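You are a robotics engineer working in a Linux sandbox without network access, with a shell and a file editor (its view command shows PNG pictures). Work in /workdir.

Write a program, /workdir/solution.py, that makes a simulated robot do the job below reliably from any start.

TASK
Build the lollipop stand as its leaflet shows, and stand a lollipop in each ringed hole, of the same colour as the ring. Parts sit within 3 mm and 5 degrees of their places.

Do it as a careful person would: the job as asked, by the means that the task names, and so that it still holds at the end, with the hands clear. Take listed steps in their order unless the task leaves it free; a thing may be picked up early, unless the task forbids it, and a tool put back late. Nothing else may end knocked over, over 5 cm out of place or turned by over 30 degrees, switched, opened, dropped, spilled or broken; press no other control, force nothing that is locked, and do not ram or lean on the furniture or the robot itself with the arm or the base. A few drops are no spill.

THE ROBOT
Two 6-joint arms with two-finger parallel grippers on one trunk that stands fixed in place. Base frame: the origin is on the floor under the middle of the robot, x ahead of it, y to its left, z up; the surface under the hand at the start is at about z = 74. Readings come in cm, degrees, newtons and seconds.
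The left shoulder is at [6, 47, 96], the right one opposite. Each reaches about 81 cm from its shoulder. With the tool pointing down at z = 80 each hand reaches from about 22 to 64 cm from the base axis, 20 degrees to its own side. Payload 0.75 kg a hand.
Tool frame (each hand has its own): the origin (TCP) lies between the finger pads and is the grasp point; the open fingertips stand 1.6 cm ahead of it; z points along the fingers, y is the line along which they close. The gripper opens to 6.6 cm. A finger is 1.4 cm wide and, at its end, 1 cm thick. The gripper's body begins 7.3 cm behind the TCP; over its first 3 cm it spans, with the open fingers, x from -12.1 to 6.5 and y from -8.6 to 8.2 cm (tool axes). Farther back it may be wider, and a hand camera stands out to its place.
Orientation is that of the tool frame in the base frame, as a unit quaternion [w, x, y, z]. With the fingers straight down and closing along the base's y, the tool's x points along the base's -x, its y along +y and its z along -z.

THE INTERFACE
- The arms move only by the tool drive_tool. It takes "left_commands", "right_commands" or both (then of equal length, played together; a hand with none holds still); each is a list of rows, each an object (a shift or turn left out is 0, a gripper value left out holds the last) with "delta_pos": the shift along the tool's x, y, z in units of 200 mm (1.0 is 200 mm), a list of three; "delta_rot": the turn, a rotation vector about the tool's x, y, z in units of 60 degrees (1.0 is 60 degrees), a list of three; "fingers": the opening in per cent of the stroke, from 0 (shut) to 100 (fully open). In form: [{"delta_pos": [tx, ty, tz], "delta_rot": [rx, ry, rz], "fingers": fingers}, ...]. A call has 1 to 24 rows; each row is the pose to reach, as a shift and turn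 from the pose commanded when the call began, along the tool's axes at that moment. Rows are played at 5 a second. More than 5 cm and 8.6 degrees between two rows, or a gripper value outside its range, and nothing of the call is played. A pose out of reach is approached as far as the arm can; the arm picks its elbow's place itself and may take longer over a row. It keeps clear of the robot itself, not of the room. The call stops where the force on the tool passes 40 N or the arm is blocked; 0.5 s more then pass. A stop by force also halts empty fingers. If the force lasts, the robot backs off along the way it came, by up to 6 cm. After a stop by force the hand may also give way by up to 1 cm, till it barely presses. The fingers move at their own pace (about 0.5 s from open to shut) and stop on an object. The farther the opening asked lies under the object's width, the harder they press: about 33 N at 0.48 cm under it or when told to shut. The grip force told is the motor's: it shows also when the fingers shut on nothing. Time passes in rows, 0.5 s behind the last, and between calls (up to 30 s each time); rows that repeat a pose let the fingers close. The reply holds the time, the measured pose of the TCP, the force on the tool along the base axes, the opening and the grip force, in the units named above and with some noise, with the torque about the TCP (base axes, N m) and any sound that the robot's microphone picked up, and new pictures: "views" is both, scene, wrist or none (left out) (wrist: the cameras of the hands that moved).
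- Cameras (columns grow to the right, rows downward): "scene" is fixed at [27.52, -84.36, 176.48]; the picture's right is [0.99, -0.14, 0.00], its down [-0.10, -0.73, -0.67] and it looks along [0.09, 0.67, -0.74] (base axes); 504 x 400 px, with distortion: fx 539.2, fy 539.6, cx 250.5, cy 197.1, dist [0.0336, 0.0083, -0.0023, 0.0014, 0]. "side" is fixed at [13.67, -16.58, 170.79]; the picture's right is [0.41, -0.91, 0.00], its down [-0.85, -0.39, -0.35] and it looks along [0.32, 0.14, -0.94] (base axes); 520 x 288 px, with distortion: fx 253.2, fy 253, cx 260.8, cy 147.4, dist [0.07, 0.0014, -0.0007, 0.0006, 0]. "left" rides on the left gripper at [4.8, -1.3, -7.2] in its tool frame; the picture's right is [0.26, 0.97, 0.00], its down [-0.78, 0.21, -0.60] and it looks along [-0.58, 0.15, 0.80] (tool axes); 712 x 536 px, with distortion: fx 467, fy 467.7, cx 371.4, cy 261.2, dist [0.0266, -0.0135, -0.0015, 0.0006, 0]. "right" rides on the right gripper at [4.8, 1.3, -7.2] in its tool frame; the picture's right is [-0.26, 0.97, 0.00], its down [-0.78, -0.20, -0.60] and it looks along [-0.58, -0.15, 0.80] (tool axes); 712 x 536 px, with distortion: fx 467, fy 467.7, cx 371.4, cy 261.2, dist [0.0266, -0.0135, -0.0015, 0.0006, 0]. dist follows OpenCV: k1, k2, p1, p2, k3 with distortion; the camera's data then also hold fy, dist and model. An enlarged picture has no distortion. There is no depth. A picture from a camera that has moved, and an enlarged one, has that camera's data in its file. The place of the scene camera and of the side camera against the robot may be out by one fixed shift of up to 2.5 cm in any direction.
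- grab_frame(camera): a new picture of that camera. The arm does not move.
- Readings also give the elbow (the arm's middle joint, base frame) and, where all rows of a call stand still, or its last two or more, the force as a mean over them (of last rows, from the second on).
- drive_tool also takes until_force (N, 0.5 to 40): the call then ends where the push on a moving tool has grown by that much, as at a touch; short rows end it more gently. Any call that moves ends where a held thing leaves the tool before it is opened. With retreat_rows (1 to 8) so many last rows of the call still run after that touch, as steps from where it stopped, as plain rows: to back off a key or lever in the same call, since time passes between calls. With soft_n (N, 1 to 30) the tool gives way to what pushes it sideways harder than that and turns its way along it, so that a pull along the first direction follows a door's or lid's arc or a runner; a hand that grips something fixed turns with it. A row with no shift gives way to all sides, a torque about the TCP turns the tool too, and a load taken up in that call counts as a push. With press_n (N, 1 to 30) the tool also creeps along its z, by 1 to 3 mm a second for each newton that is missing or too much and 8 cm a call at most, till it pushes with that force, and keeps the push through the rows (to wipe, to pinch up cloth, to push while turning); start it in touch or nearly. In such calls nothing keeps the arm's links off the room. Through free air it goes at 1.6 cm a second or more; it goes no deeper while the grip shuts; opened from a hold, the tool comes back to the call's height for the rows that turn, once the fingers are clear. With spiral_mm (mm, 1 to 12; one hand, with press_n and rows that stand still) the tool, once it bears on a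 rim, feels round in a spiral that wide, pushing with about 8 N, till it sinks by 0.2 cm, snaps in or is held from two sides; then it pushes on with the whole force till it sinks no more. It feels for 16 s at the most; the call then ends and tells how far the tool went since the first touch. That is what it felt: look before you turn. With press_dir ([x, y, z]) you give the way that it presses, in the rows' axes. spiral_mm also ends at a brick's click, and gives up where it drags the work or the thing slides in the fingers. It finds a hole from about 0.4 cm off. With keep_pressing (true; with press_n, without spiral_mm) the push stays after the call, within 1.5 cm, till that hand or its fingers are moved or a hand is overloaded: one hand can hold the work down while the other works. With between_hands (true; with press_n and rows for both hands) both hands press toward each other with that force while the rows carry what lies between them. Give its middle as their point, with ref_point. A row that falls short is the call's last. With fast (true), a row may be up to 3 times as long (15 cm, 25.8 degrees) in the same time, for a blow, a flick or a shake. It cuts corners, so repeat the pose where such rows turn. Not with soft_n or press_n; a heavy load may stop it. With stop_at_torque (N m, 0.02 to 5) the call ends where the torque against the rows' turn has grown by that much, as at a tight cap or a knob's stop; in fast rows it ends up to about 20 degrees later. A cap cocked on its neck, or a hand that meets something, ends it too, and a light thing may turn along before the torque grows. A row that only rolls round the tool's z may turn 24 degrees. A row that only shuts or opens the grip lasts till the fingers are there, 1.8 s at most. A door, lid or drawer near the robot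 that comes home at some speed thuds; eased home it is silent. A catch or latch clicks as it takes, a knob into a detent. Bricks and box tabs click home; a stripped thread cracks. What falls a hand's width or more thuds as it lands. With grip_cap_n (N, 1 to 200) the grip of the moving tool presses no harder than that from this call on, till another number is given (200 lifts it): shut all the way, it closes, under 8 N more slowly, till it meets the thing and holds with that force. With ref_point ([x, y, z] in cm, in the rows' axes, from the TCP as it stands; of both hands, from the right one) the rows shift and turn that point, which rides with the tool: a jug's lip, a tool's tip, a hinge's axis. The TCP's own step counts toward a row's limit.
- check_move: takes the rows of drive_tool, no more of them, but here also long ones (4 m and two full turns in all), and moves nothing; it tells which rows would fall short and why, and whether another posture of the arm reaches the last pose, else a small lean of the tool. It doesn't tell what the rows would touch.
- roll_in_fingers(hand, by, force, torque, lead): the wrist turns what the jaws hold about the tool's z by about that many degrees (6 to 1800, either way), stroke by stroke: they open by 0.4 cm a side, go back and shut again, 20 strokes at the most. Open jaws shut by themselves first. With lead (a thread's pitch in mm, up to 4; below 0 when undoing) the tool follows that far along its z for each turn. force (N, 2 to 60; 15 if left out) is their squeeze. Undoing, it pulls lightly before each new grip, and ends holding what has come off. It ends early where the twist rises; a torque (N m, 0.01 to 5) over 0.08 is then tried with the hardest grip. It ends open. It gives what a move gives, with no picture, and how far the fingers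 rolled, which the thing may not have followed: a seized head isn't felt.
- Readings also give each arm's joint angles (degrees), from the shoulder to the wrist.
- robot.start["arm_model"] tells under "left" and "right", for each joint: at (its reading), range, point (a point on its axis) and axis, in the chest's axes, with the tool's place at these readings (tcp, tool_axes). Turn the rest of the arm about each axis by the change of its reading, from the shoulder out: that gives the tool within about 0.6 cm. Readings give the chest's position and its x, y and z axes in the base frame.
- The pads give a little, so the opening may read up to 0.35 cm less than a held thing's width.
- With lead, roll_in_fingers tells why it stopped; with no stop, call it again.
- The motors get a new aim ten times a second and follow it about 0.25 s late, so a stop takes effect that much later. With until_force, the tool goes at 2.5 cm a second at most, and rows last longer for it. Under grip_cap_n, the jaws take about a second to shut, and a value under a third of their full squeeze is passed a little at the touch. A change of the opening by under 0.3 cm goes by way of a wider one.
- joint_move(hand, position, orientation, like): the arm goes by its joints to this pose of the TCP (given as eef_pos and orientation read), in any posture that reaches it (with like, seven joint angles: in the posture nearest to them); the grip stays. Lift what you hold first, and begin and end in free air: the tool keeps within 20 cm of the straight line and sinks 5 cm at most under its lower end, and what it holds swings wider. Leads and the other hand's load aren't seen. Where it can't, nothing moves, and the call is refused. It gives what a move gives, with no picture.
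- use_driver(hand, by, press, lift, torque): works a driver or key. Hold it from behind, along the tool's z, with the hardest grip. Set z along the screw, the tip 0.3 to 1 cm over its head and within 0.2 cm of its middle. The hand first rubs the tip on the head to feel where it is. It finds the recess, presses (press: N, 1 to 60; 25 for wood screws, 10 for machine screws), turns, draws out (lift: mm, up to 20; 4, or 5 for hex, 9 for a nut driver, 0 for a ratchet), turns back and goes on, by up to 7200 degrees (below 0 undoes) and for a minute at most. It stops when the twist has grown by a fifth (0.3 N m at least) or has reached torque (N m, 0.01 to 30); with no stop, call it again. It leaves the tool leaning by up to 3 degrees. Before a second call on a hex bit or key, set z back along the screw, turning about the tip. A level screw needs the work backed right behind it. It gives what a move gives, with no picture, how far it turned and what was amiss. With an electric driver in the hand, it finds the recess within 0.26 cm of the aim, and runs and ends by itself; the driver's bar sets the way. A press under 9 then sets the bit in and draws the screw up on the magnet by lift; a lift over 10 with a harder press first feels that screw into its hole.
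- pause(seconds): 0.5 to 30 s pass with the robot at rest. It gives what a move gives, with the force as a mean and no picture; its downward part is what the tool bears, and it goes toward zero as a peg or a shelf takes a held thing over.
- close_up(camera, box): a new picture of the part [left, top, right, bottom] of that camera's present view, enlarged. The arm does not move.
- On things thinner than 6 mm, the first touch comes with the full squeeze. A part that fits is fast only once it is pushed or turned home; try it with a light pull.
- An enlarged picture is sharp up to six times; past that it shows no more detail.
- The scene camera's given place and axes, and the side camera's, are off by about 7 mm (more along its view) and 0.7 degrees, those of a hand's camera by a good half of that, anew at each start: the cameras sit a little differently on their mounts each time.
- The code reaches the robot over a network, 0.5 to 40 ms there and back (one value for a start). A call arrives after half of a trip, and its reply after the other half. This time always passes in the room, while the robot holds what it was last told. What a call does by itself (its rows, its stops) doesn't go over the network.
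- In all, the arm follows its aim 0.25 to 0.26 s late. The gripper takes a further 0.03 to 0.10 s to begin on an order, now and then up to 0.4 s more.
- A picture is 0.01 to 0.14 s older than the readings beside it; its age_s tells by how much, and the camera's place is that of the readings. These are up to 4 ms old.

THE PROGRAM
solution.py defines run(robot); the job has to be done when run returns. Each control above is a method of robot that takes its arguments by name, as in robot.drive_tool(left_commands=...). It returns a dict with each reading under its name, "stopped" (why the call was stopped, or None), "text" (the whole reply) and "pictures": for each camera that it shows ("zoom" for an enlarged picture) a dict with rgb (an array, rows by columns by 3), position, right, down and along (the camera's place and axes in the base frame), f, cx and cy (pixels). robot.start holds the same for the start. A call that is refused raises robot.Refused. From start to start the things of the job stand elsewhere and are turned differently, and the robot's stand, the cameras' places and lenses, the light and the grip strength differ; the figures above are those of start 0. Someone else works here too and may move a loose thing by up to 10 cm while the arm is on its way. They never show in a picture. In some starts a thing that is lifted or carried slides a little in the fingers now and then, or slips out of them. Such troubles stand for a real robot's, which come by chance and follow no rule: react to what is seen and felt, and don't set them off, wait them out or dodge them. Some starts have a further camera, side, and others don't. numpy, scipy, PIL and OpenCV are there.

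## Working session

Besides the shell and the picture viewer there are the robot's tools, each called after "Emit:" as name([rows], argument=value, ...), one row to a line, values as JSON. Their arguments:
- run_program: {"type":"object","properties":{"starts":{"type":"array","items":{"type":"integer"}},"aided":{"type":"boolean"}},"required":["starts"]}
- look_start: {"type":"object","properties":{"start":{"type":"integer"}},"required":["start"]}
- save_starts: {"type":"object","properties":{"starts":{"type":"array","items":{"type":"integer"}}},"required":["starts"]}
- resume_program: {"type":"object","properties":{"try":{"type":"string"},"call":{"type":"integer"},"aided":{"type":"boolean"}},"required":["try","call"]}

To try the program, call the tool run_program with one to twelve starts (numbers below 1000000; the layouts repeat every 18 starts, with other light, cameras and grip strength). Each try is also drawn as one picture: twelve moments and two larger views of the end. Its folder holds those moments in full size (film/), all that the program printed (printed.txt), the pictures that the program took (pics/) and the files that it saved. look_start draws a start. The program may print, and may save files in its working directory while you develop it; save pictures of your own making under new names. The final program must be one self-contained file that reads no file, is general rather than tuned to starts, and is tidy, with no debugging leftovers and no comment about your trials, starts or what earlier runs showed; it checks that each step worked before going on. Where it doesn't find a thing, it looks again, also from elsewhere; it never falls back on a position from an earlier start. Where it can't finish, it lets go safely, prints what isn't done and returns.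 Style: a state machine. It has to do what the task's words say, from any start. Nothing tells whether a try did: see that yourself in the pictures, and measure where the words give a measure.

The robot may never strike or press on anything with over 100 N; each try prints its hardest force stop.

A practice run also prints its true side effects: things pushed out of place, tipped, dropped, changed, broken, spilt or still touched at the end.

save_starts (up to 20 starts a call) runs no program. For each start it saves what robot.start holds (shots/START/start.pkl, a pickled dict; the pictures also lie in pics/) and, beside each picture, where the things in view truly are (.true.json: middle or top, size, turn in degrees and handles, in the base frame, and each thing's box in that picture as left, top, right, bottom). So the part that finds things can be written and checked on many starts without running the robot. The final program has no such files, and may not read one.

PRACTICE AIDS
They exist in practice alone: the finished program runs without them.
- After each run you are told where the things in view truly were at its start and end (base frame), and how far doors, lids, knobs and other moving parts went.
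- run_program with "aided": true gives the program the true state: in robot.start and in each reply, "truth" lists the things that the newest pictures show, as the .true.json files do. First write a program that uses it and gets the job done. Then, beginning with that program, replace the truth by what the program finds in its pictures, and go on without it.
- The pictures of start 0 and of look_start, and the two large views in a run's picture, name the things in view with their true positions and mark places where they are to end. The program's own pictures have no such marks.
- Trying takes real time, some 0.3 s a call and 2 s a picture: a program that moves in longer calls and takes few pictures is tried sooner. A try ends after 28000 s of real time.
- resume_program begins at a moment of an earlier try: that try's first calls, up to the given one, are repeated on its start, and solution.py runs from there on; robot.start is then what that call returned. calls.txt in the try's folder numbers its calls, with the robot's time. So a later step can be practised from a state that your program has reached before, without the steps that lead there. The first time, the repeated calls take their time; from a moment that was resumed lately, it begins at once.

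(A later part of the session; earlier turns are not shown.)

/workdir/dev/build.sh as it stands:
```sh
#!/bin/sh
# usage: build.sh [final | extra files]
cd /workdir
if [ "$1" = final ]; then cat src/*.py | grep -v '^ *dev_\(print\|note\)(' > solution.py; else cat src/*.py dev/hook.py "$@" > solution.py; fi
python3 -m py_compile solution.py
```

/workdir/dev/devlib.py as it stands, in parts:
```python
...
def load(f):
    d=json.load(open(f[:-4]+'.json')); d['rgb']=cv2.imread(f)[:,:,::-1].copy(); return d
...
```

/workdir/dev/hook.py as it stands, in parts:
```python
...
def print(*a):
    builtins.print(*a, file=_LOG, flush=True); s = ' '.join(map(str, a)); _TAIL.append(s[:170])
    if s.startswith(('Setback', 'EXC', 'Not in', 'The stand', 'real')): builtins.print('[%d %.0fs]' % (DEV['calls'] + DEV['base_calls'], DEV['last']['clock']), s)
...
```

Emit:
run_program(starts=[370,371,372,373,374,375,376,377,381,382], aided=false)

```text
start 370: the program ran to its end; ended at 831 s after 337 calls; force stops 0; side effects: none; picture: runs/075_start370/film.png
truly, at the start (base frame, cm): stand post middle [51.8, -26.4, 79.5], turned -83.0 degrees; stand post middle [52.7, -33.4, 79.5], turned -83.0 degrees; stand shelf middle [38.6, -15.1, 74.9], turned 87.0 degrees; lollipop sign middle [61.4, -28.7, 80.7], turned -83.0 degrees; purple lollipop middle [65.0, 23.6, 74.9], turned -130.0 degrees; blue lollipop middle [36.9, 23.6, 74.9], turned -27.0 degrees; pink lollipop middle [42.5, 9.5, 74.9], turned -72.0 degrees; red lollipop middle [50.3, 29.2, 74.9], turned 158.0 degrees; yellow lollipop middle [63.0, -14.5, 74.9], turned -120.0 degrees; green lollipop middle [41.6, 4.8, 74.9], turned -13.0 degrees; orange lollipop middle [62.1, 29.9, 74.9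], turned -96.0 degrees; green toffee middle [42.3, -69.0, 75.2], turned 99.0 degrees; purple toffee middle [41.5, -62.7, 75.2], turned 168.0 degrees; green toffee middle [43.5, -58.1, 75.2], turned -106.0 degrees; purple toffee middle [50.3, -67.7, 75.2], turned -83.0 degrees; green toffee middle [50.6, -62.4, 75.2], turned -87.0 degrees
truly, at the end (base frame, cm): stand post middle [55.3, 5.2, 80.1], turned -44.0 degrees; stand post middle [55.3, -12.0, 80.1], turned -81.0 degrees; stand shelf middle [55.3, -3.4, 84.5], turned -90.0 degrees; lollipop sign middle [56.6, -3.5, 90.1], turned -90.0 degrees; purple lollipop middle [54.1, 1.6, 88.4], turned 75.0 degrees; blue lollipop middle [54.5, -3.1, 88.4], turned 73.0 degrees; pink lollipop middle [54.7, -8.6, 88.4], turned 68.0 degrees; red lollipop middle [48.2, 4.0, 79.2], turned 92.0 degrees; yellow lollipop middle [48.3, -0.9, 79.2], turned 91.0 degrees; green lollipop middle [48.3, -6.0, 79.2], turned 92.0 degrees; orange lollipop middle [48.2, -11.1, 79.2], turned 61.0 degrees; green toffee middle [42.1, -53.1, 75.2], turned 77.0 degrees; purple toffee middle [42.0, -48.0, 75.2], turned 172.0 degrees; green toffee middle [43.5, -58.1, 75.2], turned -106.0 degrees; folded orange t-shirt middle [52.0, 44.5, 77.1], turned -89.0 degrees; green toffee middle [43.5, -42.5, 75.2], turned -89.0 degrees
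[337 831s] The stand is built and filled.
filled 11
[337 831s] real 587 s, cpu 51 s

start 371: the program ran to its end; ended at 1069 s after 423 calls; force stops 0; side effects: none; picture: runs/075_start371/film.png
truly, at the start (base frame, cm): stand post middle [47.8, -25.2, 79.5], turned -92.0 degrees; stand post middle [47.6, -32.2, 79.5], turned -92.0 degrees; stand shelf middle [35.4, -14.2, 74.9], turned -92.0 degrees; lollipop sign middle [57.0, -29.0, 80.7], turned -92.0 degrees; purple lollipop middle [45.2, 28.1, 74.9], turned -78.0 degrees; blue lollipop middle [68.9, 21.0, 74.9], turned 73.0 degrees; pink lollipop middle [33.2, 9.1, 74.9], turned -178.0 degrees; red lollipop middle [58.2, -12.2, 74.9], turned -47.0 degrees; yellow lollipop middle [36.5, 21.3, 74.9], turned 72.0 degrees; green lollipop middle [31.7, 23.5, 74.9], turned -110.0 degrees; orange lollipop middle [58.0, -5.2, 74.9], turned 103.0 degrees; brown lollipop middle [43.4, 9.7, 78.8], turned -129.0 degrees; lollipop holder middle [46.8, 13.0, 75.0], turned -90.0 degrees; stand base middle [46.8, -8.5, 75.3], turned -90.0 degrees
truly, at the end (base frame, cm): stand post middle [50.3, 0.1, 80.1], turned -43.0 degrees; stand post middle [50.3, -17.1, 80.1], turned -79.0 degrees; stand shelf middle [50.3, -8.5, 84.5], turned -90.0 degrees; lollipop sign middle [51.6, -8.4, 90.1], turned -90.0 degrees; purple lollipop middle [49.3, -3.8, 88.4], turned -16.0 degrees; blue lollipop middle [49.4, -8.8, 88.4], turned 90.0 degrees; pink lollipop middle [49.2, -13.2, 88.4], turned 157.0 degrees; red lollipop middle [43.2, -1.1, 79.2], turned 87.0 degrees; yellow lollipop middle [43.2, -6.1, 79.2], turned 61.0 degrees; green lollipop middle [43.0, -10.8, 79.2], turned 57.0 degrees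; orange lollipop middle [43.3, -16.0, 79.2], turned 66.0 degrees; purple toffee middle [37.0, -53.0, 75.2], turned 172.0 degrees; green toffee middle [38.5, -47.5, 75.2], turned -89.0 degrees; green toffee middle [37.1, -58.1, 75.2], turned 77.0 degrees; green toffee middle [44.5, -53.7, 75.2], turned -96.0 degrees; purple toffee middle [46.4, -49.0, 75.2], turned -11.0 degrees
[124 340s] Setback: something holds up the right hand.
[423 1069s] The stand is built and filled.
filled 11
[423 1069s] real 752 s, cpu 97 s

start 372: the program ran to its end; ended at 855 s after 352 calls; force stops 0; side effects: none; picture: runs/075_start372/film.png
truly, at the start (base frame, cm): stand post middle [41.1, -16.9, 79.5], turned -123.0 degrees; stand post middle [37.3, -22.8, 79.5], turned -123.0 degrees; stand shelf middle [31.6, 0.0, 74.9], turned -94.0 degrees; lollipop sign middle [47.0, -24.8, 80.7], turned -123.0 degrees; purple lollipop middle [31.5, 21.5, 74.9], turned -142.0 degrees; blue lollipop middle [57.0, 33.1, 74.9], turned -50.0 degrees; pink lollipop middle [34.6, 31.4, 74.9], turned -77.0 degrees; red lollipop middle [42.4, 33.1, 74.9], turned 72.0 degrees; yellow lollipop middle [69.1, 29.4, 74.9], turned 118.0 degrees; green lollipop middle [57.7, -1.5, 74.9], turned -142.0 degrees; orange lollipop middle [31.0, 15.5, 74.9], turned -138.0 degrees; stand base middle [46.8, 1.5, 75.3], turned -90.0 degrees; brown lollipop middle [43.4, 19.7, 78.8], turned -129.0 degrees; folded orange t-shirt middle [47.0, 49.5, 77.1], turned -89.0 degrees; lollipop holder middle [46.8, 23.0, 75.0], turned -90.0 degrees; folded orange t-shirt middle [47.3, 50.0, 75.0], turned -91.0 degrees
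truly, at the end (base frame, cm): stand post middle [50.3, 10.1, 80.1], turned -93.0 degrees; stand post middle [50.3, -7.1, 80.1], turned 56.0 degrees; stand shelf middle [50.3, 1.5, 84.5], turned -90.0 degrees; lollipop sign middle [51.6, 1.5, 90.1], turned -90.0 degrees; purple lollipop middle [49.1, 6.6, 88.4], turned 91.0 degrees; blue lollipop middle [49.8, 1.7, 88.4], turned 87.0 degrees; pink lollipop middle [49.5, -3.5, 88.4], turned 78.0 degrees; red lollipop middle [43.3, 9.2, 79.2], turned 78.0 degrees; yellow lollipop middle [43.3, 3.9, 79.2], turned 75.0 degrees; green lollipop middle [43.2, -1.0, 79.2], turned 88.0 degrees; orange lollipop middle [43.1, -6.0, 79.2], turned 62.0 degrees; folded orange t-shirt middle [47.0, 49.5, 77.1], turned -89.0 degrees; green toffee middle [38.5, -53.1, 75.2], turned -106.0 degrees; green toffee middle [37.1, -48.1, 75.2], turned 77.0 degrees; purple toffee middle [36.5, -57.7, 75.2], turned 168.0 degrees; purple toffee middle [37.0, -43.0, 75.2], turned 172.0 degrees
[352 855s] The stand is built and filled.
filled 11
[352 855s] real 603 s, cpu 59 s

start 373: the program ran to its end; ended at 936 s after 375 calls; force stops 0; side effects: none; picture: runs/075_start373/film.png
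truly, at the start (base frame, cm): stand post middle [33.6, -30.5, 79.5], turned -70.0 degrees; stand post middle [36.0, -37.1, 79.5], turned -70.0 degrees; stand shelf middle [35.3, -4.7, 74.9], turned -94.0 degrees; lollipop sign middle [43.5, -30.7, 80.7], turned -70.0 degrees; purple lollipop middle [60.1, 7.2, 75.3], turned -59.0 degrees; blue lollipop middle [36.5, 23.0, 74.9], turned 81.0 degrees; pink lollipop middle [30.9, 13.3, 74.9], turned -12.0 degrees; red lollipop middle [46.6, 24.4, 74.9], turned -19.0 degrees; yellow lollipop middle [64.4, 17.5, 74.9], turned 104.0 degrees; green lollipop middle [63.5, 26.7, 74.9], turned 164.0 degrees; orange lollipop middle [30.6, 24.2, 74.9], turned 40.0 degrees; brown lollipop middle [43.4, 9.7, 78.8], turned -129.0 degrees; lollipop holder middle [46.8, 13.0, 75.0], turned -90.0 degrees; folded orange t-shirt middle [47.0, 39.5, 77.1], turned -89.0 degrees; folded orange t-shirt middle [47.3, 39.9, 75.0], turned -91.0 degrees; stand base middle [46.8, -8.5, 75.3], turned -90.0 degrees
truly, at the end (base frame, cm): stand post middle [50.3, 0.1, 80.1], turned -106.0 degrees; stand post middle [50.3, -17.1, 80.1], turned -130.0 degrees; stand shelf middle [50.3, -8.5, 84.5], turned -90.0 degrees; lollipop sign middle [51.6, -8.5, 90.1], turned -90.0 degrees; purple lollipop middle [49.8, -3.3, 88.4], turned 90.0 degrees; blue lollipop middle [49.3, -8.3, 88.4], turned 71.0 degrees; pink lollipop middle [49.2, -13.5, 88.4], turned 89.0 degrees; red lollipop middle [43.0, -0.9, 79.2], turned 52.0 degrees; yellow lollipop middle [43.0, -5.9, 79.2], turned 88.0 degrees; green lollipop middle [43.2, -11.0, 79.2], turned 71.0 degrees; orange lollipop middle [43.2, -16.2, 79.2], turned 55.0 degrees; purple toffee middle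 [37.0, -53.0, 75.2], turned 172.0 degrees; green toffee middle [38.5, -47.5, 75.2], turned -89.0 degrees; green toffee middle [37.1, -58.1, 75.2], turned 77.0 degrees; folded orange t-shirt middle [47.1, 39.6, 77.1], turned -89.0 degrees; green toffee middle [44.5, -53.7, 75.2], turned -96.0 degrees
[375 936s] The stand is built and filled.
filled 11
[375 936s] real 665 s, cpu 73 s

start 374: the program ran to its end; ended at 864 s after 355 calls; force stops 0; side effects: none; picture: runs/075_start374/film.png
truly, at the start (base frame, cm): stand post middle [40.3, -26.9, 79.5], turned -109.0 degrees; stand post middle [38.0, -33.5, 79.5], turned -109.0 degrees; stand shelf middle [30.3, -9.5, 74.9], turned -90.0 degrees; lollipop sign middle [47.8, -33.3, 80.7], turned -109.0 degrees; purple lollipop middle [46.8, 20.4, 74.9], turned 113.0 degrees; blue lollipop middle [37.1, -3.1, 74.9], turned -24.0 degrees; pink lollipop middle [58.6, 0.1, 74.9], turned -175.0 degrees; red lollipop middle [71.6, 18.6, 74.9], turned -158.0 degrees; yellow lollipop middle [42.9, 24.1, 74.9], turned -92.0 degrees; green lollipop middle [30.7, 9.8, 74.9], turned 178.0 degrees; orange lollipop middle [58.4, -4.6, 74.9], turned 71.0 degrees; brown lollipop middle [43.4, 9.7, 78.8], turned -129.0 degrees; lollipop holder middle [46.8, 13.0, 75.0], turned -90.0 degrees; stand base middle [46.8, -8.5, 75.3], turned -90.0 degrees; folded orange t-shirt middle [47.0, 39.5, 77.1], turned -89.0 degrees; folded orange t-shirt middle [47.3, 40.0, 75.0], turned -91.0 degrees
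truly, at the end (base frame, cm): stand post middle [50.3, 0.1, 80.1], turned -44.0 degrees; stand post middle [50.3, -17.1, 80.1], turned 77.0 degrees; stand shelf middle [50.3, -8.5, 84.5], turned -90.0 degrees; lollipop sign middle [51.8, -8.4, 90.1], turned -90.0 degrees; purple lollipop middle [49.8, -3.3, 88.4], turned 120.0 degrees; blue lollipop middle [49.2, -8.7, 88.4], turned 89.0 degrees; pink lollipop middle [49.9, -13.5, 88.4], turned 72.0 degrees; red lollipop middle [43.1, -0.8, 79.2], turned 75.0 degrees; yellow lollipop middle [42.9, -5.9, 79.2], turned 63.0 degrees; green lollipop middle [43.3, -11.0, 79.2], turned 55.0 degrees; orange lollipop middle [43.0, -16.0, 79.2], turned 87.0 degrees; green toffee middle [38.5, -47.5, 75.2], turned -89.0 degrees; green toffee middle [44.5, -53.7, 75.2], turned -96.0 degrees; purple toffee middle [46.4, -49.0, 75.2], turned -11.0 degrees; folded orange t-shirt middle [47.0, 39.5, 77.1], turned -89.0 degrees; purple toffee middle [44.9, -58.9, 75.2], turned 134.0 degrees
[355 864s] The stand is built and filled.
filled 11
[355 864s] real 600 s, cpu 50 s

start 375: the program ran to its end; ended at 971 s after 395 calls; force stops 0; side effects: none; picture: runs/075_start375/film.png
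truly, at the start (base frame, cm): stand post middle [43.8, -29.1, 79.5], turned -82.0 degrees; stand post middle [44.8, -36.0, 79.5], turned -82.0 degrees; stand shelf middle [34.2, -18.8, 74.9], turned 77.0 degrees; lollipop sign middle [53.5, -31.3, 80.7], turned -82.0 degrees; purple lollipop middle [52.9, 22.9, 74.9], turned 115.0 degrees; blue lollipop middle [33.2, 0.9, 74.9], turned -27.0 degrees; pink lollipop middle [34.8, 22.6, 74.9], turned -105.0 degrees; red lollipop middle [41.3, 23.3, 74.9], turned 76.0 degrees; yellow lollipop middle [58.3, -11.9, 74.9], turned 144.0 degrees; green lollipop middle [65.3, 17.8, 74.9], turned 142.0 degrees; orange lollipop middle [30.7, 20.6, 74.9], turned -93.0 degrees; brown lollipop middle [43.4, 9.7, 78.8], turned -129.0 degrees; stand base middle [46.8, -8.5, 75.3], turned -90.0 degrees; parts holder middle [48.8, -31.9, 75.0], turned -82.0 degrees; lollipop holder middle [46.8, 13.0, 75.0], turned -90.0 degrees; green toffee middle [38.5, -47.5, 75.2], turned -89.0 degrees
truly, at the end (base frame, cm): stand post middle [50.3, 0.2, 80.1], turned -34.0 degrees; stand post middle [50.3, -17.0, 80.1], turned 178.0 degrees; stand shelf middle [50.3, -8.4, 84.5], turned -90.0 degrees; lollipop sign middle [51.7, -8.4, 90.1], turned -90.0 degrees; purple lollipop middle [49.2, -3.3, 88.4], turned 59.0 degrees; blue lollipop middle [49.7, -8.1, 88.4], turned 70.0 degrees; pink lollipop middle [49.2, -13.6, 88.4], turned 77.0 degrees; red lollipop middle [43.2, -0.8, 79.2], turned 83.0 degrees; yellow lollipop middle [43.1, -6.0, 79.2], turned 61.0 degrees; green lollipop middle [43.2, -11.1, 79.2], turned 51.0 degrees; orange lollipop middle [43.1, -15.8, 79.2], turned 32.0 degrees; purple toffee middle [37.0, -53.0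, 75.2], turned 172.0 degrees; green toffee middle [38.5, -47.5, 75.2], turned -89.0 degrees; green toffee middle [37.1, -58.1, 75.2], turned 77.0 degrees; green toffee middle [44.5, -53.7, 75.2], turned -96.0 degrees; folded orange t-shirt middle [47.0, 39.5, 77.1], turned -89.0 degrees
[395 971s] The stand is built and filled.
filled 11
[395 971s] real 670 s, cpu 63 s

start 376: the program ran to its end; ended at 856 s after 352 calls; force stops 0; side effects: none; picture: runs/075_start376/film.png
truly, at the start (base frame, cm): stand post middle [42.8, -26.9, 79.5], turned -98.0 degrees; stand post middle [41.9, -33.9, 79.5], turned -98.0 degrees; stand shelf middle [32.8, -11.0, 74.9], turned -96.0 degrees; lollipop sign middle [51.5, -31.7, 80.7], turned -98.0 degrees; purple lollipop middle [59.2, -6.9, 75.0], turned -90.0 degrees; blue lollipop middle [31.3, 21.2, 74.9], turned -45.0 degrees; pink lollipop middle [45.3, 24.4, 74.9], turned -160.0 degrees; red lollipop middle [31.4, 7.2, 74.9], turned -33.0 degrees; yellow lollipop middle [52.6, 24.2, 74.9], turned -146.0 degrees; green lollipop middle [58.7, -16.2, 74.9], turned 162.0 degrees; orange lollipop middle [66.0, 22.7, 74.9], turned -142.0 degrees; brown lollipop middle [43.4, 9.7, 78.8], turned -129.0 degrees; stand base middle [46.8, -8.5, 75.3], turned -90.0 degrees; lollipop holder middle [46.8, 13.0, 75.0], turned -90.0 degrees; parts holder middle [46.8, -31.0, 75.0], turned -98.0 degrees; folded orange t-shirt middle [47.0, 39.5, 77.1], turned -89.0 degrees
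truly, at the end (base frame, cm): stand post middle [50.3, 0.1, 80.1], turned -17.0 degrees; stand post middle [50.3, -17.1, 80.1], turned 72.0 degrees; stand shelf middle [50.3, -8.5, 84.5], turned -90.0 degrees; lollipop sign middle [51.6, -8.4, 90.1], turned -90.0 degrees; purple lollipop middle [49.2, -3.5, 88.4], turned 86.0 degrees; blue lollipop middle [49.1, -8.4, 88.4], turned 67.0 degrees; pink lollipop middle [49.8, -13.7, 88.4], turned 67.0 degrees; red lollipop middle [43.2, -0.9, 79.2], turned 80.0 degrees; yellow lollipop middle [43.3, -5.9, 79.2], turned 69.0 degrees; green lollipop middle [43.1, -11.2, 79.2], turned 68.0 degrees; orange lollipop middle [42.9, -16.1, 79.2], turned 175.0 degrees; purple toffee middle [37.0, -53.0, 75.2], turned 172.0 degrees; green toffee middle [38.5, -47.5, 75.2], turned -89.0 degrees; green toffee middle [37.1, -58.1, 75.2], turned 77.0 degrees; green toffee middle [44.5, -53.7, 75.2], turned -96.0 degrees; folded orange t-shirt middle [47.0, 39.5, 77.1], turned -89.0 degrees
[212 508s] Setback: the orange lollipop has slipped out of the fingers.
[352 856s] The stand is built and filled.
filled 11
[352 856s] real 612 s, cpu 55 s

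start 377: the program ran to its end; ended at 1126 s after 444 calls; force stops 0; side effects: none; picture: runs/075_start377/film.png
truly, at the start (base frame, cm): stand post middle [45.3, -26.0, 79.5], turned -91.0 degrees; stand post middle [45.2, -33.0, 79.5], turned -91.0 degrees; stand shelf middle [32.3, -9.8, 74.9], turned -97.0 degrees; lollipop sign middle [54.5, -29.6, 80.7], turned -91.0 degrees; purple lollipop middle [68.1, 22.9, 74.9], turned 35.0 degrees; blue lollipop middle [43.1, 23.4, 74.9], turned -116.0 degrees; pink lollipop middle [57.0, -7.3, 74.9], turned 158.0 degrees; red lollipop middle [43.4, 24.9, 75.2], turned -160.0 degrees; yellow lollipop middle [34.1, 24.5, 74.9], turned -107.0 degrees; green lollipop middle [57.2, -13.0, 74.9], turned -39.0 degrees; orange lollipop middle [54.3, 8.4, 74.9], turned 165.0 degrees; brown lollipop middle [38.0, 8.8, 78.8], turned -129.0 degrees; stand base middle [46.8, -8.5, 75.3], turned -90.0 degrees; lollipop holder middle [41.4, 12.0, 75.0], turned -90.0 degrees; parts holder middle [49.8, -29.5, 75.0], turned -91.0 degrees; folded orange t-shirt middle [47.0, 39.5, 77.1], turned -89.0 degrees
truly, at the end (base frame, cm): stand post middle [50.3, -17.1, 80.1], turned 38.0 degrees; stand post middle [50.3, 0.1, 80.1], turned 17.0 degrees; stand shelf middle [50.2, -8.5, 84.5], turned -90.0 degrees; lollipop sign middle [51.9, -8.5, 90.1], turned -90.0 degrees; purple lollipop middle [49.1, -3.3, 88.4], turned 78.0 degrees; blue lollipop middle [49.5, -8.8, 88.4], turned 92.0 degrees; pink lollipop middle [49.4, -13.9, 88.4], turned 89.0 degrees; red lollipop middle [42.9, -1.1, 79.2], turned 128.0 degrees; yellow lollipop middle [43.2, -6.1, 79.2], turned 73.0 degrees; green lollipop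 middle [43.2, -10.8, 79.2], turned 80.0 degrees; orange lollipop middle [43.1, -15.8, 79.2], turned 115.0 degrees; purple toffee middle [37.0, -53.0, 75.2], turned 172.0 degrees; green toffee middle [38.5, -47.5, 75.2], turned -89.0 degrees; green toffee middle [37.1, -58.1, 75.2], turned 77.0 degrees; green toffee middle [44.5, -53.7, 75.2], turned -96.0 degrees; purple toffee middle [46.4, -49.0, 75.2], turned -11.0 degrees
[444 1126s] The stand is built and filled.
filled 11
[444 1126s] real 750 s, cpu 92 s

start 381: the program ran to its end; ended at 774 s after 316 calls; force stops 0; side effects: none; picture: runs/075_start381/film.png
truly, at the start (base frame, cm): stand post middle [44.5, -22.8, 79.5], turned -105.0 degrees; stand post middle [42.7, -29.5, 79.5], turned -105.0 degrees; stand shelf middle [29.3, -3.5, 74.9], turned -90.0 degrees; lollipop sign middle [52.5, -28.5, 80.7], turned -105.0 degrees; purple lollipop middle [51.9, 8.7, 74.9], turned -78.0 degrees; blue lollipop middle [28.5, 11.7, 74.9], turned 60.0 degrees; pink lollipop middle [47.4, 25.9, 74.9], turned 111.0 degrees; red lollipop middle [38.4, 21.3, 78.8], turned -176.0 degrees; yellow lollipop middle [37.9, 26.6, 74.9], turned -96.0 degrees; green lollipop middle [54.3, 0.6, 74.9], turned -53.0 degrees; orange lollipop middle [30.3, -22.4, 74.9], turned 117.0 degrees; brown lollipop middle [38.4, 14.7, 78.8], turned -129.0 degrees; stand base middle [41.8, -3.5, 75.3], turned -90.0 degrees; lollipop holder middle [41.8, 18.0, 75.0], turned -90.0 degrees; parts holder middle [47.9, -27.3, 75.0], turned -105.0 degrees; folded orange t-shirt middle [42.0, 44.5, 77.1], turned -89.0 degrees
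truly, at the end (base frame, cm): stand post middle [45.3, 5.1, 80.1], turned 20.0 degrees; stand post middle [45.3, -12.1, 80.1], turned 57.0 degrees; stand shelf middle [45.3, -3.5, 84.5], turned -90.0 degrees; lollipop sign middle [46.8, -3.4, 90.1], turned -90.0 degrees; purple lollipop middle [44.3, 1.6, 88.4], turned -162.0 degrees; blue lollipop middle [44.3, -3.8, 88.4], turned 91.0 degrees; pink lollipop middle [44.8, -8.5, 88.4], turned 79.0 degrees; red lollipop middle [38.1, 4.1, 79.2], turned -166.0 degrees; yellow lollipop middle [38.2, -1.0, 79.2], turned 47.0 degrees; green lollipop middle [38.1, -6.1, 79.2], turned 48.0 degrees; orange lollipop middle [38.3, -10.9, 79.2], turned 50.0 degrees; folded orange t-shirt middle [42.0, 44.5, 77.1], turned -89.0 degrees; green toffee middle [39.5, -48.7, 75.2], turned -96.0 degrees; purple toffee middle [39.9, -53.9, 75.2], turned 134.0 degrees; purple toffee middle [32.0, -48.0, 75.2], turned 172.0 degrees; green toffee middle [32.1, -53.1, 75.2], turned 77.0 degrees
[316 774s] The stand is built and filled.
filled 11
[316 774s] real 513 s, cpu 44 s

start 382: the program ran to its end; ended at 850 s after 337 calls; force stops 0; side effects: none; picture: runs/075_start382/film.png
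truly, at the start (base frame, cm): stand post middle [36.5, -21.8, 79.5], turned -114.0 degrees; stand post middle [33.6, -28.2, 79.5], turned -114.0 degrees; stand shelf middle [28.8, -5.0, 74.9], turned -99.0 degrees; lollipop sign middle [43.5, -28.8, 80.7], turned -114.0 degrees; purple lollipop middle [56.8, 26.6, 74.9], turned 39.0 degrees; blue lollipop middle [34.9, 27.2, 74.9], turned -75.0 degrees; pink lollipop middle [44.2, 10.7, 76.0], turned 150.0 degrees; red lollipop middle [48.9, 27.3, 74.9], turned -122.0 degrees; yellow lollipop middle [32.0, 21.4, 78.8], turned -99.0 degrees; green lollipop middle [53.4, -12.6, 74.9], turned 30.0 degrees; orange lollipop middle [54.5, 9.0, 74.9], turned -40.0 degrees; brown lollipop middle [38.4, 14.7, 78.8], turned -129.0 degrees; lollipop holder middle [41.8, 18.0, 75.0], turned -90.0 degrees; folded orange t-shirt middle [42.0, 44.5, 77.1], turned -89.0 degrees; stand base middle [41.8, -3.5, 75.3], turned -90.0 degrees; folded orange t-shirt middle [42.3, 45.0, 75.0], turned -91.0 degrees
truly, at the end (base frame, cm): stand post middle [45.3, -12.1, 80.1], turned 36.0 degrees; stand post middle [45.3, 5.1, 80.1], turned 25.0 degrees; stand shelf middle [45.3, -3.5, 84.5], turned -90.0 degrees; lollipop sign middle [46.8, -3.5, 90.1], turned -90.0 degrees; purple lollipop middle [44.3, 1.6, 88.4], turned 89.0 degrees; blue lollipop middle [44.3, -3.6, 88.4], turned 126.0 degrees; pink lollipop middle [44.9, -8.5, 88.4], turned 103.0 degrees; red lollipop middle [38.0, 4.1, 79.2], turned 65.0 degrees; yellow lollipop middle [37.9, -0.8, 79.2], turned 157.0 degrees; green lollipop middle [38.3, -5.9, 79.2], turned 62.0 degrees; orange lollipop middle [38.3, -10.9, 79.2], turned 32.0 degrees; folded orange t-shirt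 middle [42.0, 44.5, 77.1], turned -89.0 degrees; green toffee middle [39.5, -48.7, 75.2], turned -96.0 degrees; purple toffee middle [39.9, -53.9, 75.2], turned 134.0 degrees; purple toffee middle [32.0, -48.0, 75.2], turned 172.0 degrees; green toffee middle [32.1, -53.1, 75.2], turned 77.0 degrees
[337 850s] The stand is built and filled.
filled 11
[337 850s] real 594 s, cpu 52 s
```

```bash
cd /workdir; for d in runs/075*; do echo "$(basename $d) $(grep '     lean' $d/log.txt | sed 's/.*past//' | cut -c1-5 | tr '\n' ' ') | $(grep '     lean' $d/log.txt | tail -1 | sed 's/past.*//')"; done; grep -B8 -A8 "Setback" runs/075_start371/log.txt | cut -c1-170; grep -B8 -A8 "Setback" runs/075_start376/log.txt | cut -c1-170
```

```text
075_start370  0.12  0.2  0.65  |      lean [ 4.31  4.21 -0.56] 
075_start371  0.12  0.2  0.65  |      lean [ 4.27  4.41 -1.37] 
075_start372  0.12  0.65  0.03  0.65  |      lean [ 4.23 -2.06  4.15 -1.08] 
075_start373  0.12  0.65  |      lean [ 2.86 -0.69] 
075_start374  0.12  0.65  |      lean [4.38 0.27] 
075_start375  0.12  0.65  0.03  0.12  0.65  |      lean [ 4.53 -1.68  3.9   3.98 -0.8 ] 
075_start376  0.12  0.65  |      lean [ 4.16 -0.92] 
075_start377  0.65  0.12  0.2  0.28  0.65  |      lean [ 2.06 -3.27 -3.33 -3.27  1.45] 
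075_start381  0.65  |      lean [0.3] 
075_start382  0.12  0.65  |      lean [4.17 0.28] 
[100 274s] survey 
[117 313s] find_parts 
    shelf [ 35.1 -14.3  75.8]; sign [ 56.4 -29.2  76.4]; post [ 47.2 -32.4  79.6]; post [ 47.5 -25.4  79.6]; pink [31.7 10.3 75.4]; blue [29.7 -2.7 75.4]; purple [47.9 27
[117 313s] choose 
[117 313s] approach ('pink lollipop', 'right', 10.8, array([ 39.42, -37.6 ]), 'h2')
     fit12 pink lollipop turn [ 1.3  0.  -0. ] move [-0.02 -0.03  0.09] head 34/39 stick 28/40 tip 2/6
     fit13 pink lollipop turn [0.3 0.6 0. ] move [-0.    0.06 -0.02] head 27/38 stick 39/40 tip 0/6
[120 333s] grasp 
Setback: something holds up the right hand.
[124 340s] recover 
[126 342s] survey 
[143 379s] find_parts 
    shelf [ 35.1 -14.2  75.8]; sign [ 56.4 -29.2  76.4]; post [ 47.3 -32.3  79.6]; post [ 47.5 -25.3  79.6]; pink [33.1 10.7 75.4]; blue [29.8 -2.7 75.4]; purple [47.9 27
[143 379s] choose 
[143 379s] approach ('pink lollipop', 'right', 11.2, array([ 29.5, -15. ]), 'h3')
     fit14 pink lollipop turn [ 0.1  0.  -0.1] move [0.03 0.01 0.06] head 29/38 stick 39/40 tip 0/6
     fit15 pink lollipop turn [0.5 0.7 0. ] move [-0.03  0.06 -0.12] head 2/4 stick 36/40 tip 4/6
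     home? purple lollipop [-0.03 -0.03 -0.04] 2.2990405386426325
[203 488s] choose 
[203 488s] approach ('orange lollipop', 'left', 2.8, 'seat', 'h0')
     fit86 orange lollipop turn [0.4 0.  0.1] move [0.03 0.12 0.06] head 37/48 stick 32/32 tip 6/6
     fit87 orange lollipop turn [-0.1  0.3 -0. ] move [-0.03  0.02  0.05] head 38/48 stick 32/32 tip 6/6
[207 499s] grasp 
     miss [-0.07 -0.02 -0.06] F [-2.3, 0.5, 1.4]
     gap 2.62
Setback: the orange lollipop has slipped out of the fingers.
[212 508s] recover 
[214 511s] survey 
     home? purple lollipop [-0.08  0.04 -0.09] 2.40446537472005
     home? blue lollipop [-0.11  0.05 -0.02] 5.2330849624111755
     home? pink lollipop [-0.    0.03  0.18] 4.300100438856968
     home? sign [-0.09  0.07  0.02 -0.07  0.07  0.  ] 4.071559880723998
[232 552s] find_parts 
    orange [67.1 23.3 75.4]; green [ 30.6 -35.4  75.3]; yellow [51.6 26.9 75.4]; red [30.6  4.8 75.4]; brown [44.   9.9 81.8]
```

```bash
cd /workdir; cp -r src dev/src_075; cat dev/up1.py; grep -n "def set_upright" -A32 dev/src_041_upright/k_job.py; ls runs | grep "^067\|^041\|^040"; cd dev; python3 - <<'E'
import pickle,glob
for f in sorted(glob.glob('/workdir/runs/074*/log.pkl')):
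    L=pickle.load(open(f,'rb')); seq={}
    for k,n,kw,r in L:
        for t in r.get('truth') or []:
            if 'lollipop' in t['name'] and 88<t['centre'][2]<88.6:
                s=seq.setdefault(t['name'],[])
                v=(t['tilt'],*t['centre'][:2])
                if not s or s[-1][1]!=v: s.append((k,v))
    print(f)
    for n,s in seq.items(): print('  ',n,s[:8])
E
```

```text
def _truth(job, what):
    r = job.move.arm.robot.grab_frame(camera='scene')
    T = {t['name']: t for t in DEV['truth']}
    t = T.get(job.move.part.name)
    c = np.array(t['centre']) - job.move.seat.entries()[0] if t else None
    builtins.print('   ', what, None if t is None else (t['tilt'], c.round(2)), end='; ')
    return t

def dev_fix(job):
    m = job.move; a = m.arm; part = m.part; held0 = m.held
    for drop, mode in VARIANTS:
        part.drop = drop
        job.tries = 0
        job.line_up(); job.tries = 0
        nxt = job.insert()
        if nxt.__name__ != 'release':
            builtins.print('not in'); continue
        builtins.print('drop', drop, mode, 'off', job.offsets().ravel(), end=' ')
        _truth(job, 'held')
        a.load = NO_LOAD
        if mode == 'slow':
            for g in (2.5, 2.85, 3.2):
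                a.set_gap(g)
        a.set_gap(m.hold.release)
        _truth(job, 'open')
        tool = a.tool
        a.glide(tool @ shift(z=-2)); a.slide(tool @ shift(z=-APPROACH), look=True)
        views = [a.view()]
        t = _truth(job, 'away')
        a.call(a.robot.pause, seconds=10)
        t = _truth(job, 'later'); builtins.print()
        with contextlib.suppress(Setback):
            job.anchor(views[0], False)
        fit = job.bench.sight(m.seat, part, m.goal, views)
        head = fit.pose[:3, 3].copy(); head[2] = m.goal[2, 3]
        tool = pose(p=head - m.goal[:3, 3]) @ m.goal @ inv(pose(held0[:3, :3], PAD * UP))
        a.set_gap(4.3)
        a.arrive(tool, -2.5 * tool[:3, 2]); a.set_gap(0)
        job.carry_as(inv(a.tool) @ pose(turn_onto(UP, unit(head - apply(m.goal, -7.5 * UP))) @ m.goal[:3, :3], head))
        m.held[1, 3] = 0
        a.slide(shift(z=3) @ a.tool)
    job.line_up = lambda: None
    job.finish = lambda: None
269:    def set_upright(self):
270-        """Takes a leaning lollipop by its head and turns it upright where it stands."""
271-        self.grip()
272-        self.aim = self.move.held
273-        self.move.arm.glide(self.move.goal @ inv(self.aim))
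274-        dev_note(self, 'upright')
275-        return self.release
276-
277-    def grasp(self):
278-        move = self.move
279-        arm, part = move.arm, move.part
280-        self.grip()
281-        part.pose = None
282-        self.carry_as(part.settled(move.held, move.hold))
283-        arm.slide(shift(z=LIFT) @ arm.tool, look=bool(move.seat))
284-        self.check_grip()
285-        if move.seat:
286-            self.measure_held(arm.view(), (2, 4, 2), (0.3, 0.1, 0.3))
287-        return self.carry
288-
289-    def check_grip(self):
290-        if not self.move.hold.is_filled(self.move.arm.gap):
291-            raise Setback(f'the {self.move.part.name} has slipped out of the fingers')
292-
293-    def carry_as(self, held):
294-        spheres = self.move.part.spheres()
295-        self.move.held = self.aim = held
296-        self.move.arm.load = np.column_stack([apply(held, spheres[:, :3]), spheres[:, 3]])
297-
298-    def fit_held(self, views, turn, slide):
299-        """Finds the held part in the tool frame; it may have turned and slid between the fingers by about so much."""
300-        arm, part, held = self.move.arm, self.move.part, self.move.held
301-        views = [view.in_frame(arm.tool) for view in views]
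040_start145
041_start145
067_start231
/workdir/runs/074_start361/log.pkl
   pink lollipop [(159, (4, 49.6, -3.3)), (160, (5, 49.6, -3.3)), (173, (5, 49.5, -3.2)), (174, (5, 49.4, -3.2)), (175, (5, 49.3, -3.2)), (176, (5, 49.7, -3.2)), (192, (5, 49.6, -3.2))]
   blue lollipop [(176, (6, 49.1, 1.5)), (192, (6, 49.0, 1.5)), (196, (6, 49.1, 1.5))]
   purple lollipop [(196, (1, 49.3, 6.4))]
/workdir/runs/074_start362/log.pkl
   pink lollipop [(213, (1, 49.5, -13.4)), (228, (2, 49.5, -13.4)), (235, (2, 49.6, -13.4)), (236, (4, 49.0, -13.1)), (237, (4, 49.1, -13.0)), (238, (5, 49.1, -13.6)), (252, (6, 49.0, -13.6)), (253, (6, 49.0, -13.7))]
   blue lollipop [(236, (4, 49.2, -8.4)), (238, (5, 49.6, -8.7)), (252, (5, 49.5, -8.7)), (253, (5, 49.5, -8.8)), (254, (5, 49.4, -8.8)), (256, (5, 49.5, -8.8))]
   purple lollipop [(256, (5, 49.1, -3.2)), (289, (6, 49.1, -3.2)), (290, (6, 49.2, -3.2))]
/workdir/runs/074_start363/log.pkl
   pink lollipop [(176, (2, 44.6, -8.5)), (191, (1, 44.5, -8.5)), (192, (6, 44.0, -8.5)), (195, (2, 44.6, -8.5)), (211, (3, 44.5, -8.2)), (212, (4, 44.5, -8.1)), (213, (4, 44.5, -8.2)), (214, (4, 44.5, -8.1))]
   blue lollipop [(195, (5, 44.1, -3.4)), (211, (6, 44.0, -3.3)), (212, (6, 44.1, -3.3)), (214, (5, 44.1, -3.4))]
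   purple lollipop [(214, (5, 44.1, 1.6))]
/workdir/runs/074_start364/log.pkl
   pink lollipop [(157, (1, 44.6, -8.6)), (159, (5, 44.8, -8.7)), (199, (5, 44.6, -8.8)), (202, (5, 44.7, -8.9)), (253, (6, 45.0, -8.9)), (254, (6, 44.6, -8.9))]
   blue lollipop [(179, (0, 44.5, -3.5)), (180, (5, 44.6, -3.8)), (181, (4, 44.5, -3.8)), (199, (5, 44.4, -3.9)), (201, (6, 44.4, -3.9)), (202, (6, 44.6, -3.9)), (253, (6, 44.9, -3.9)), (254, (6, 44.5, -3.9))]
   purple lollipop [(202, (6, 44.1, 1.4)), (253, (4, 44.5, 1.4)), (254, (6, 44.1, 1.4)), (266, (6, 44.1, 1.5))]
```

```bash
cd /workdir; dev/build.sh final; awk 'length>120' solution.py; grep -n "dev_\|DEV\|open(\|pickle" solution.py; python3 -m pyflakes solution.py 2>/dev/null; python3 -c "import solution"; sed -n 1,24p solution.py; diff dev/final_073.py solution.py; cp solution.py dev/final_076.py
```

```text
"""Builds the lollipop stand and stands a lollipop in each ringed hole.

The hand cameras first view the stand's base from many postures, which calibrates the arms, and then map the
table. Posts, shelf, sign and lollipops go in one by one in the leaflet's order. Each is looked at before it is
taken, measured in the hand, lined up with its seat by sight and checked once it is let go.

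Lengths are in cm, angles in degrees, and a pose is a 4 x 4 matrix.
"""
import contextlib
import copy
import itertools
import math
from dataclasses import dataclass, field

import cv2
import numpy as np
from scipy.optimize import least_squares
from scipy.spatial.distance import cdist
from scipy.spatial.transform import Rotation


# ---------------------------------------------------------------- geometry

UP = np.array([0.0, 0.0, 1.0])
646a647,650
>     def is_unmoved(self, fit, earlier):
>         """Whether a fit matches about as much of what is in view as an earlier one did."""
>         return fit.matched() > 0.4 * earlier.share() * fit.seen() - 6
> 
803a808,811
>     def is_unmoved(self, fit, earlier):
>         """From straight above, only its top may show."""
>         return super().is_unmoved(fit, earlier) or fit.matched('top') > 20 and fit.share('top') > 0.9
> 
1862,1863c1870,1871
<     def straightening(self, lean):
<         """The best sweep of one finger that pushes the top of the leaning sign a little past upright."""
---
>     def straightening(self, lean, past):
>         """The best sweep of one finger that pushes the top of the leaning sign this far past upright."""
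1866c1874
<         start = home @ shift(x=np.sign(sweep) * ((hold.opening - hold.width) / 2 + 0.18) - sweep)
---
>         start = home @ shift(x=np.sign(sweep) * ((hold.opening - hold.width) / 2 + past) - sweep)
1932c1940
< MOST_EFFORT, MOST_LOOKS, MOST_TRIES, MOST_LEAN = 60, 3, 4, 2.6
---
> MOST_EFFORT, MOST_LOOKS, MOST_TRIES, MOST_PUSHES, MOST_LEAN = 60, 3, 4, 16, 2.4
2159c2167
<             if last.matched() > 0.4 * fit.share() * last.seen() - 6:
---
>             if part.is_unmoved(last, fit):
2479,2480c2487,2489
<         self.leans.append(self.bench.lean(self.views))
<         if abs(self.leans[-1]) < min(MOST_LEAN, 1.9 + 0.15 * len(self.leans)) or len(self.leans) > 2 * MOST_TRIES:
---
>         lean = self.bench.lean(self.views)
>         self.leans.append(lean)
>         if abs(lean) < min(MOST_LEAN, 1.4 + 0.1 * len(self.leans)) or len(self.leans) > MOST_PUSHES:
2482c2491
<         move = self.bench.straightening(self.leans[-1] + 0.3 * np.sum(np.sign(self.leans)))
---
>         move = self.bench.straightening(lean, self.push_length())
2484a2494,2503
> 
>     def push_length(self):
>         """How far past upright to push the sign's top, allowing for the side to which earlier pushes have erred.
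> 
>         With its tab in the middle of the slot it would only rock from side to side, so then it is pushed right over.
>         """
>         if abs(self.leans[-1]) < MOST_LEAN:
>             return 0.65
>         errors = [np.sign(after) for before, after in zip(self.leans, self.leans[1:]) if abs(before) >= MOST_LEAN]
>         return np.clip(0.12 + 0.08 * np.sign(self.leans[-1]) * sum(errors), -0.2, 0.6)
```

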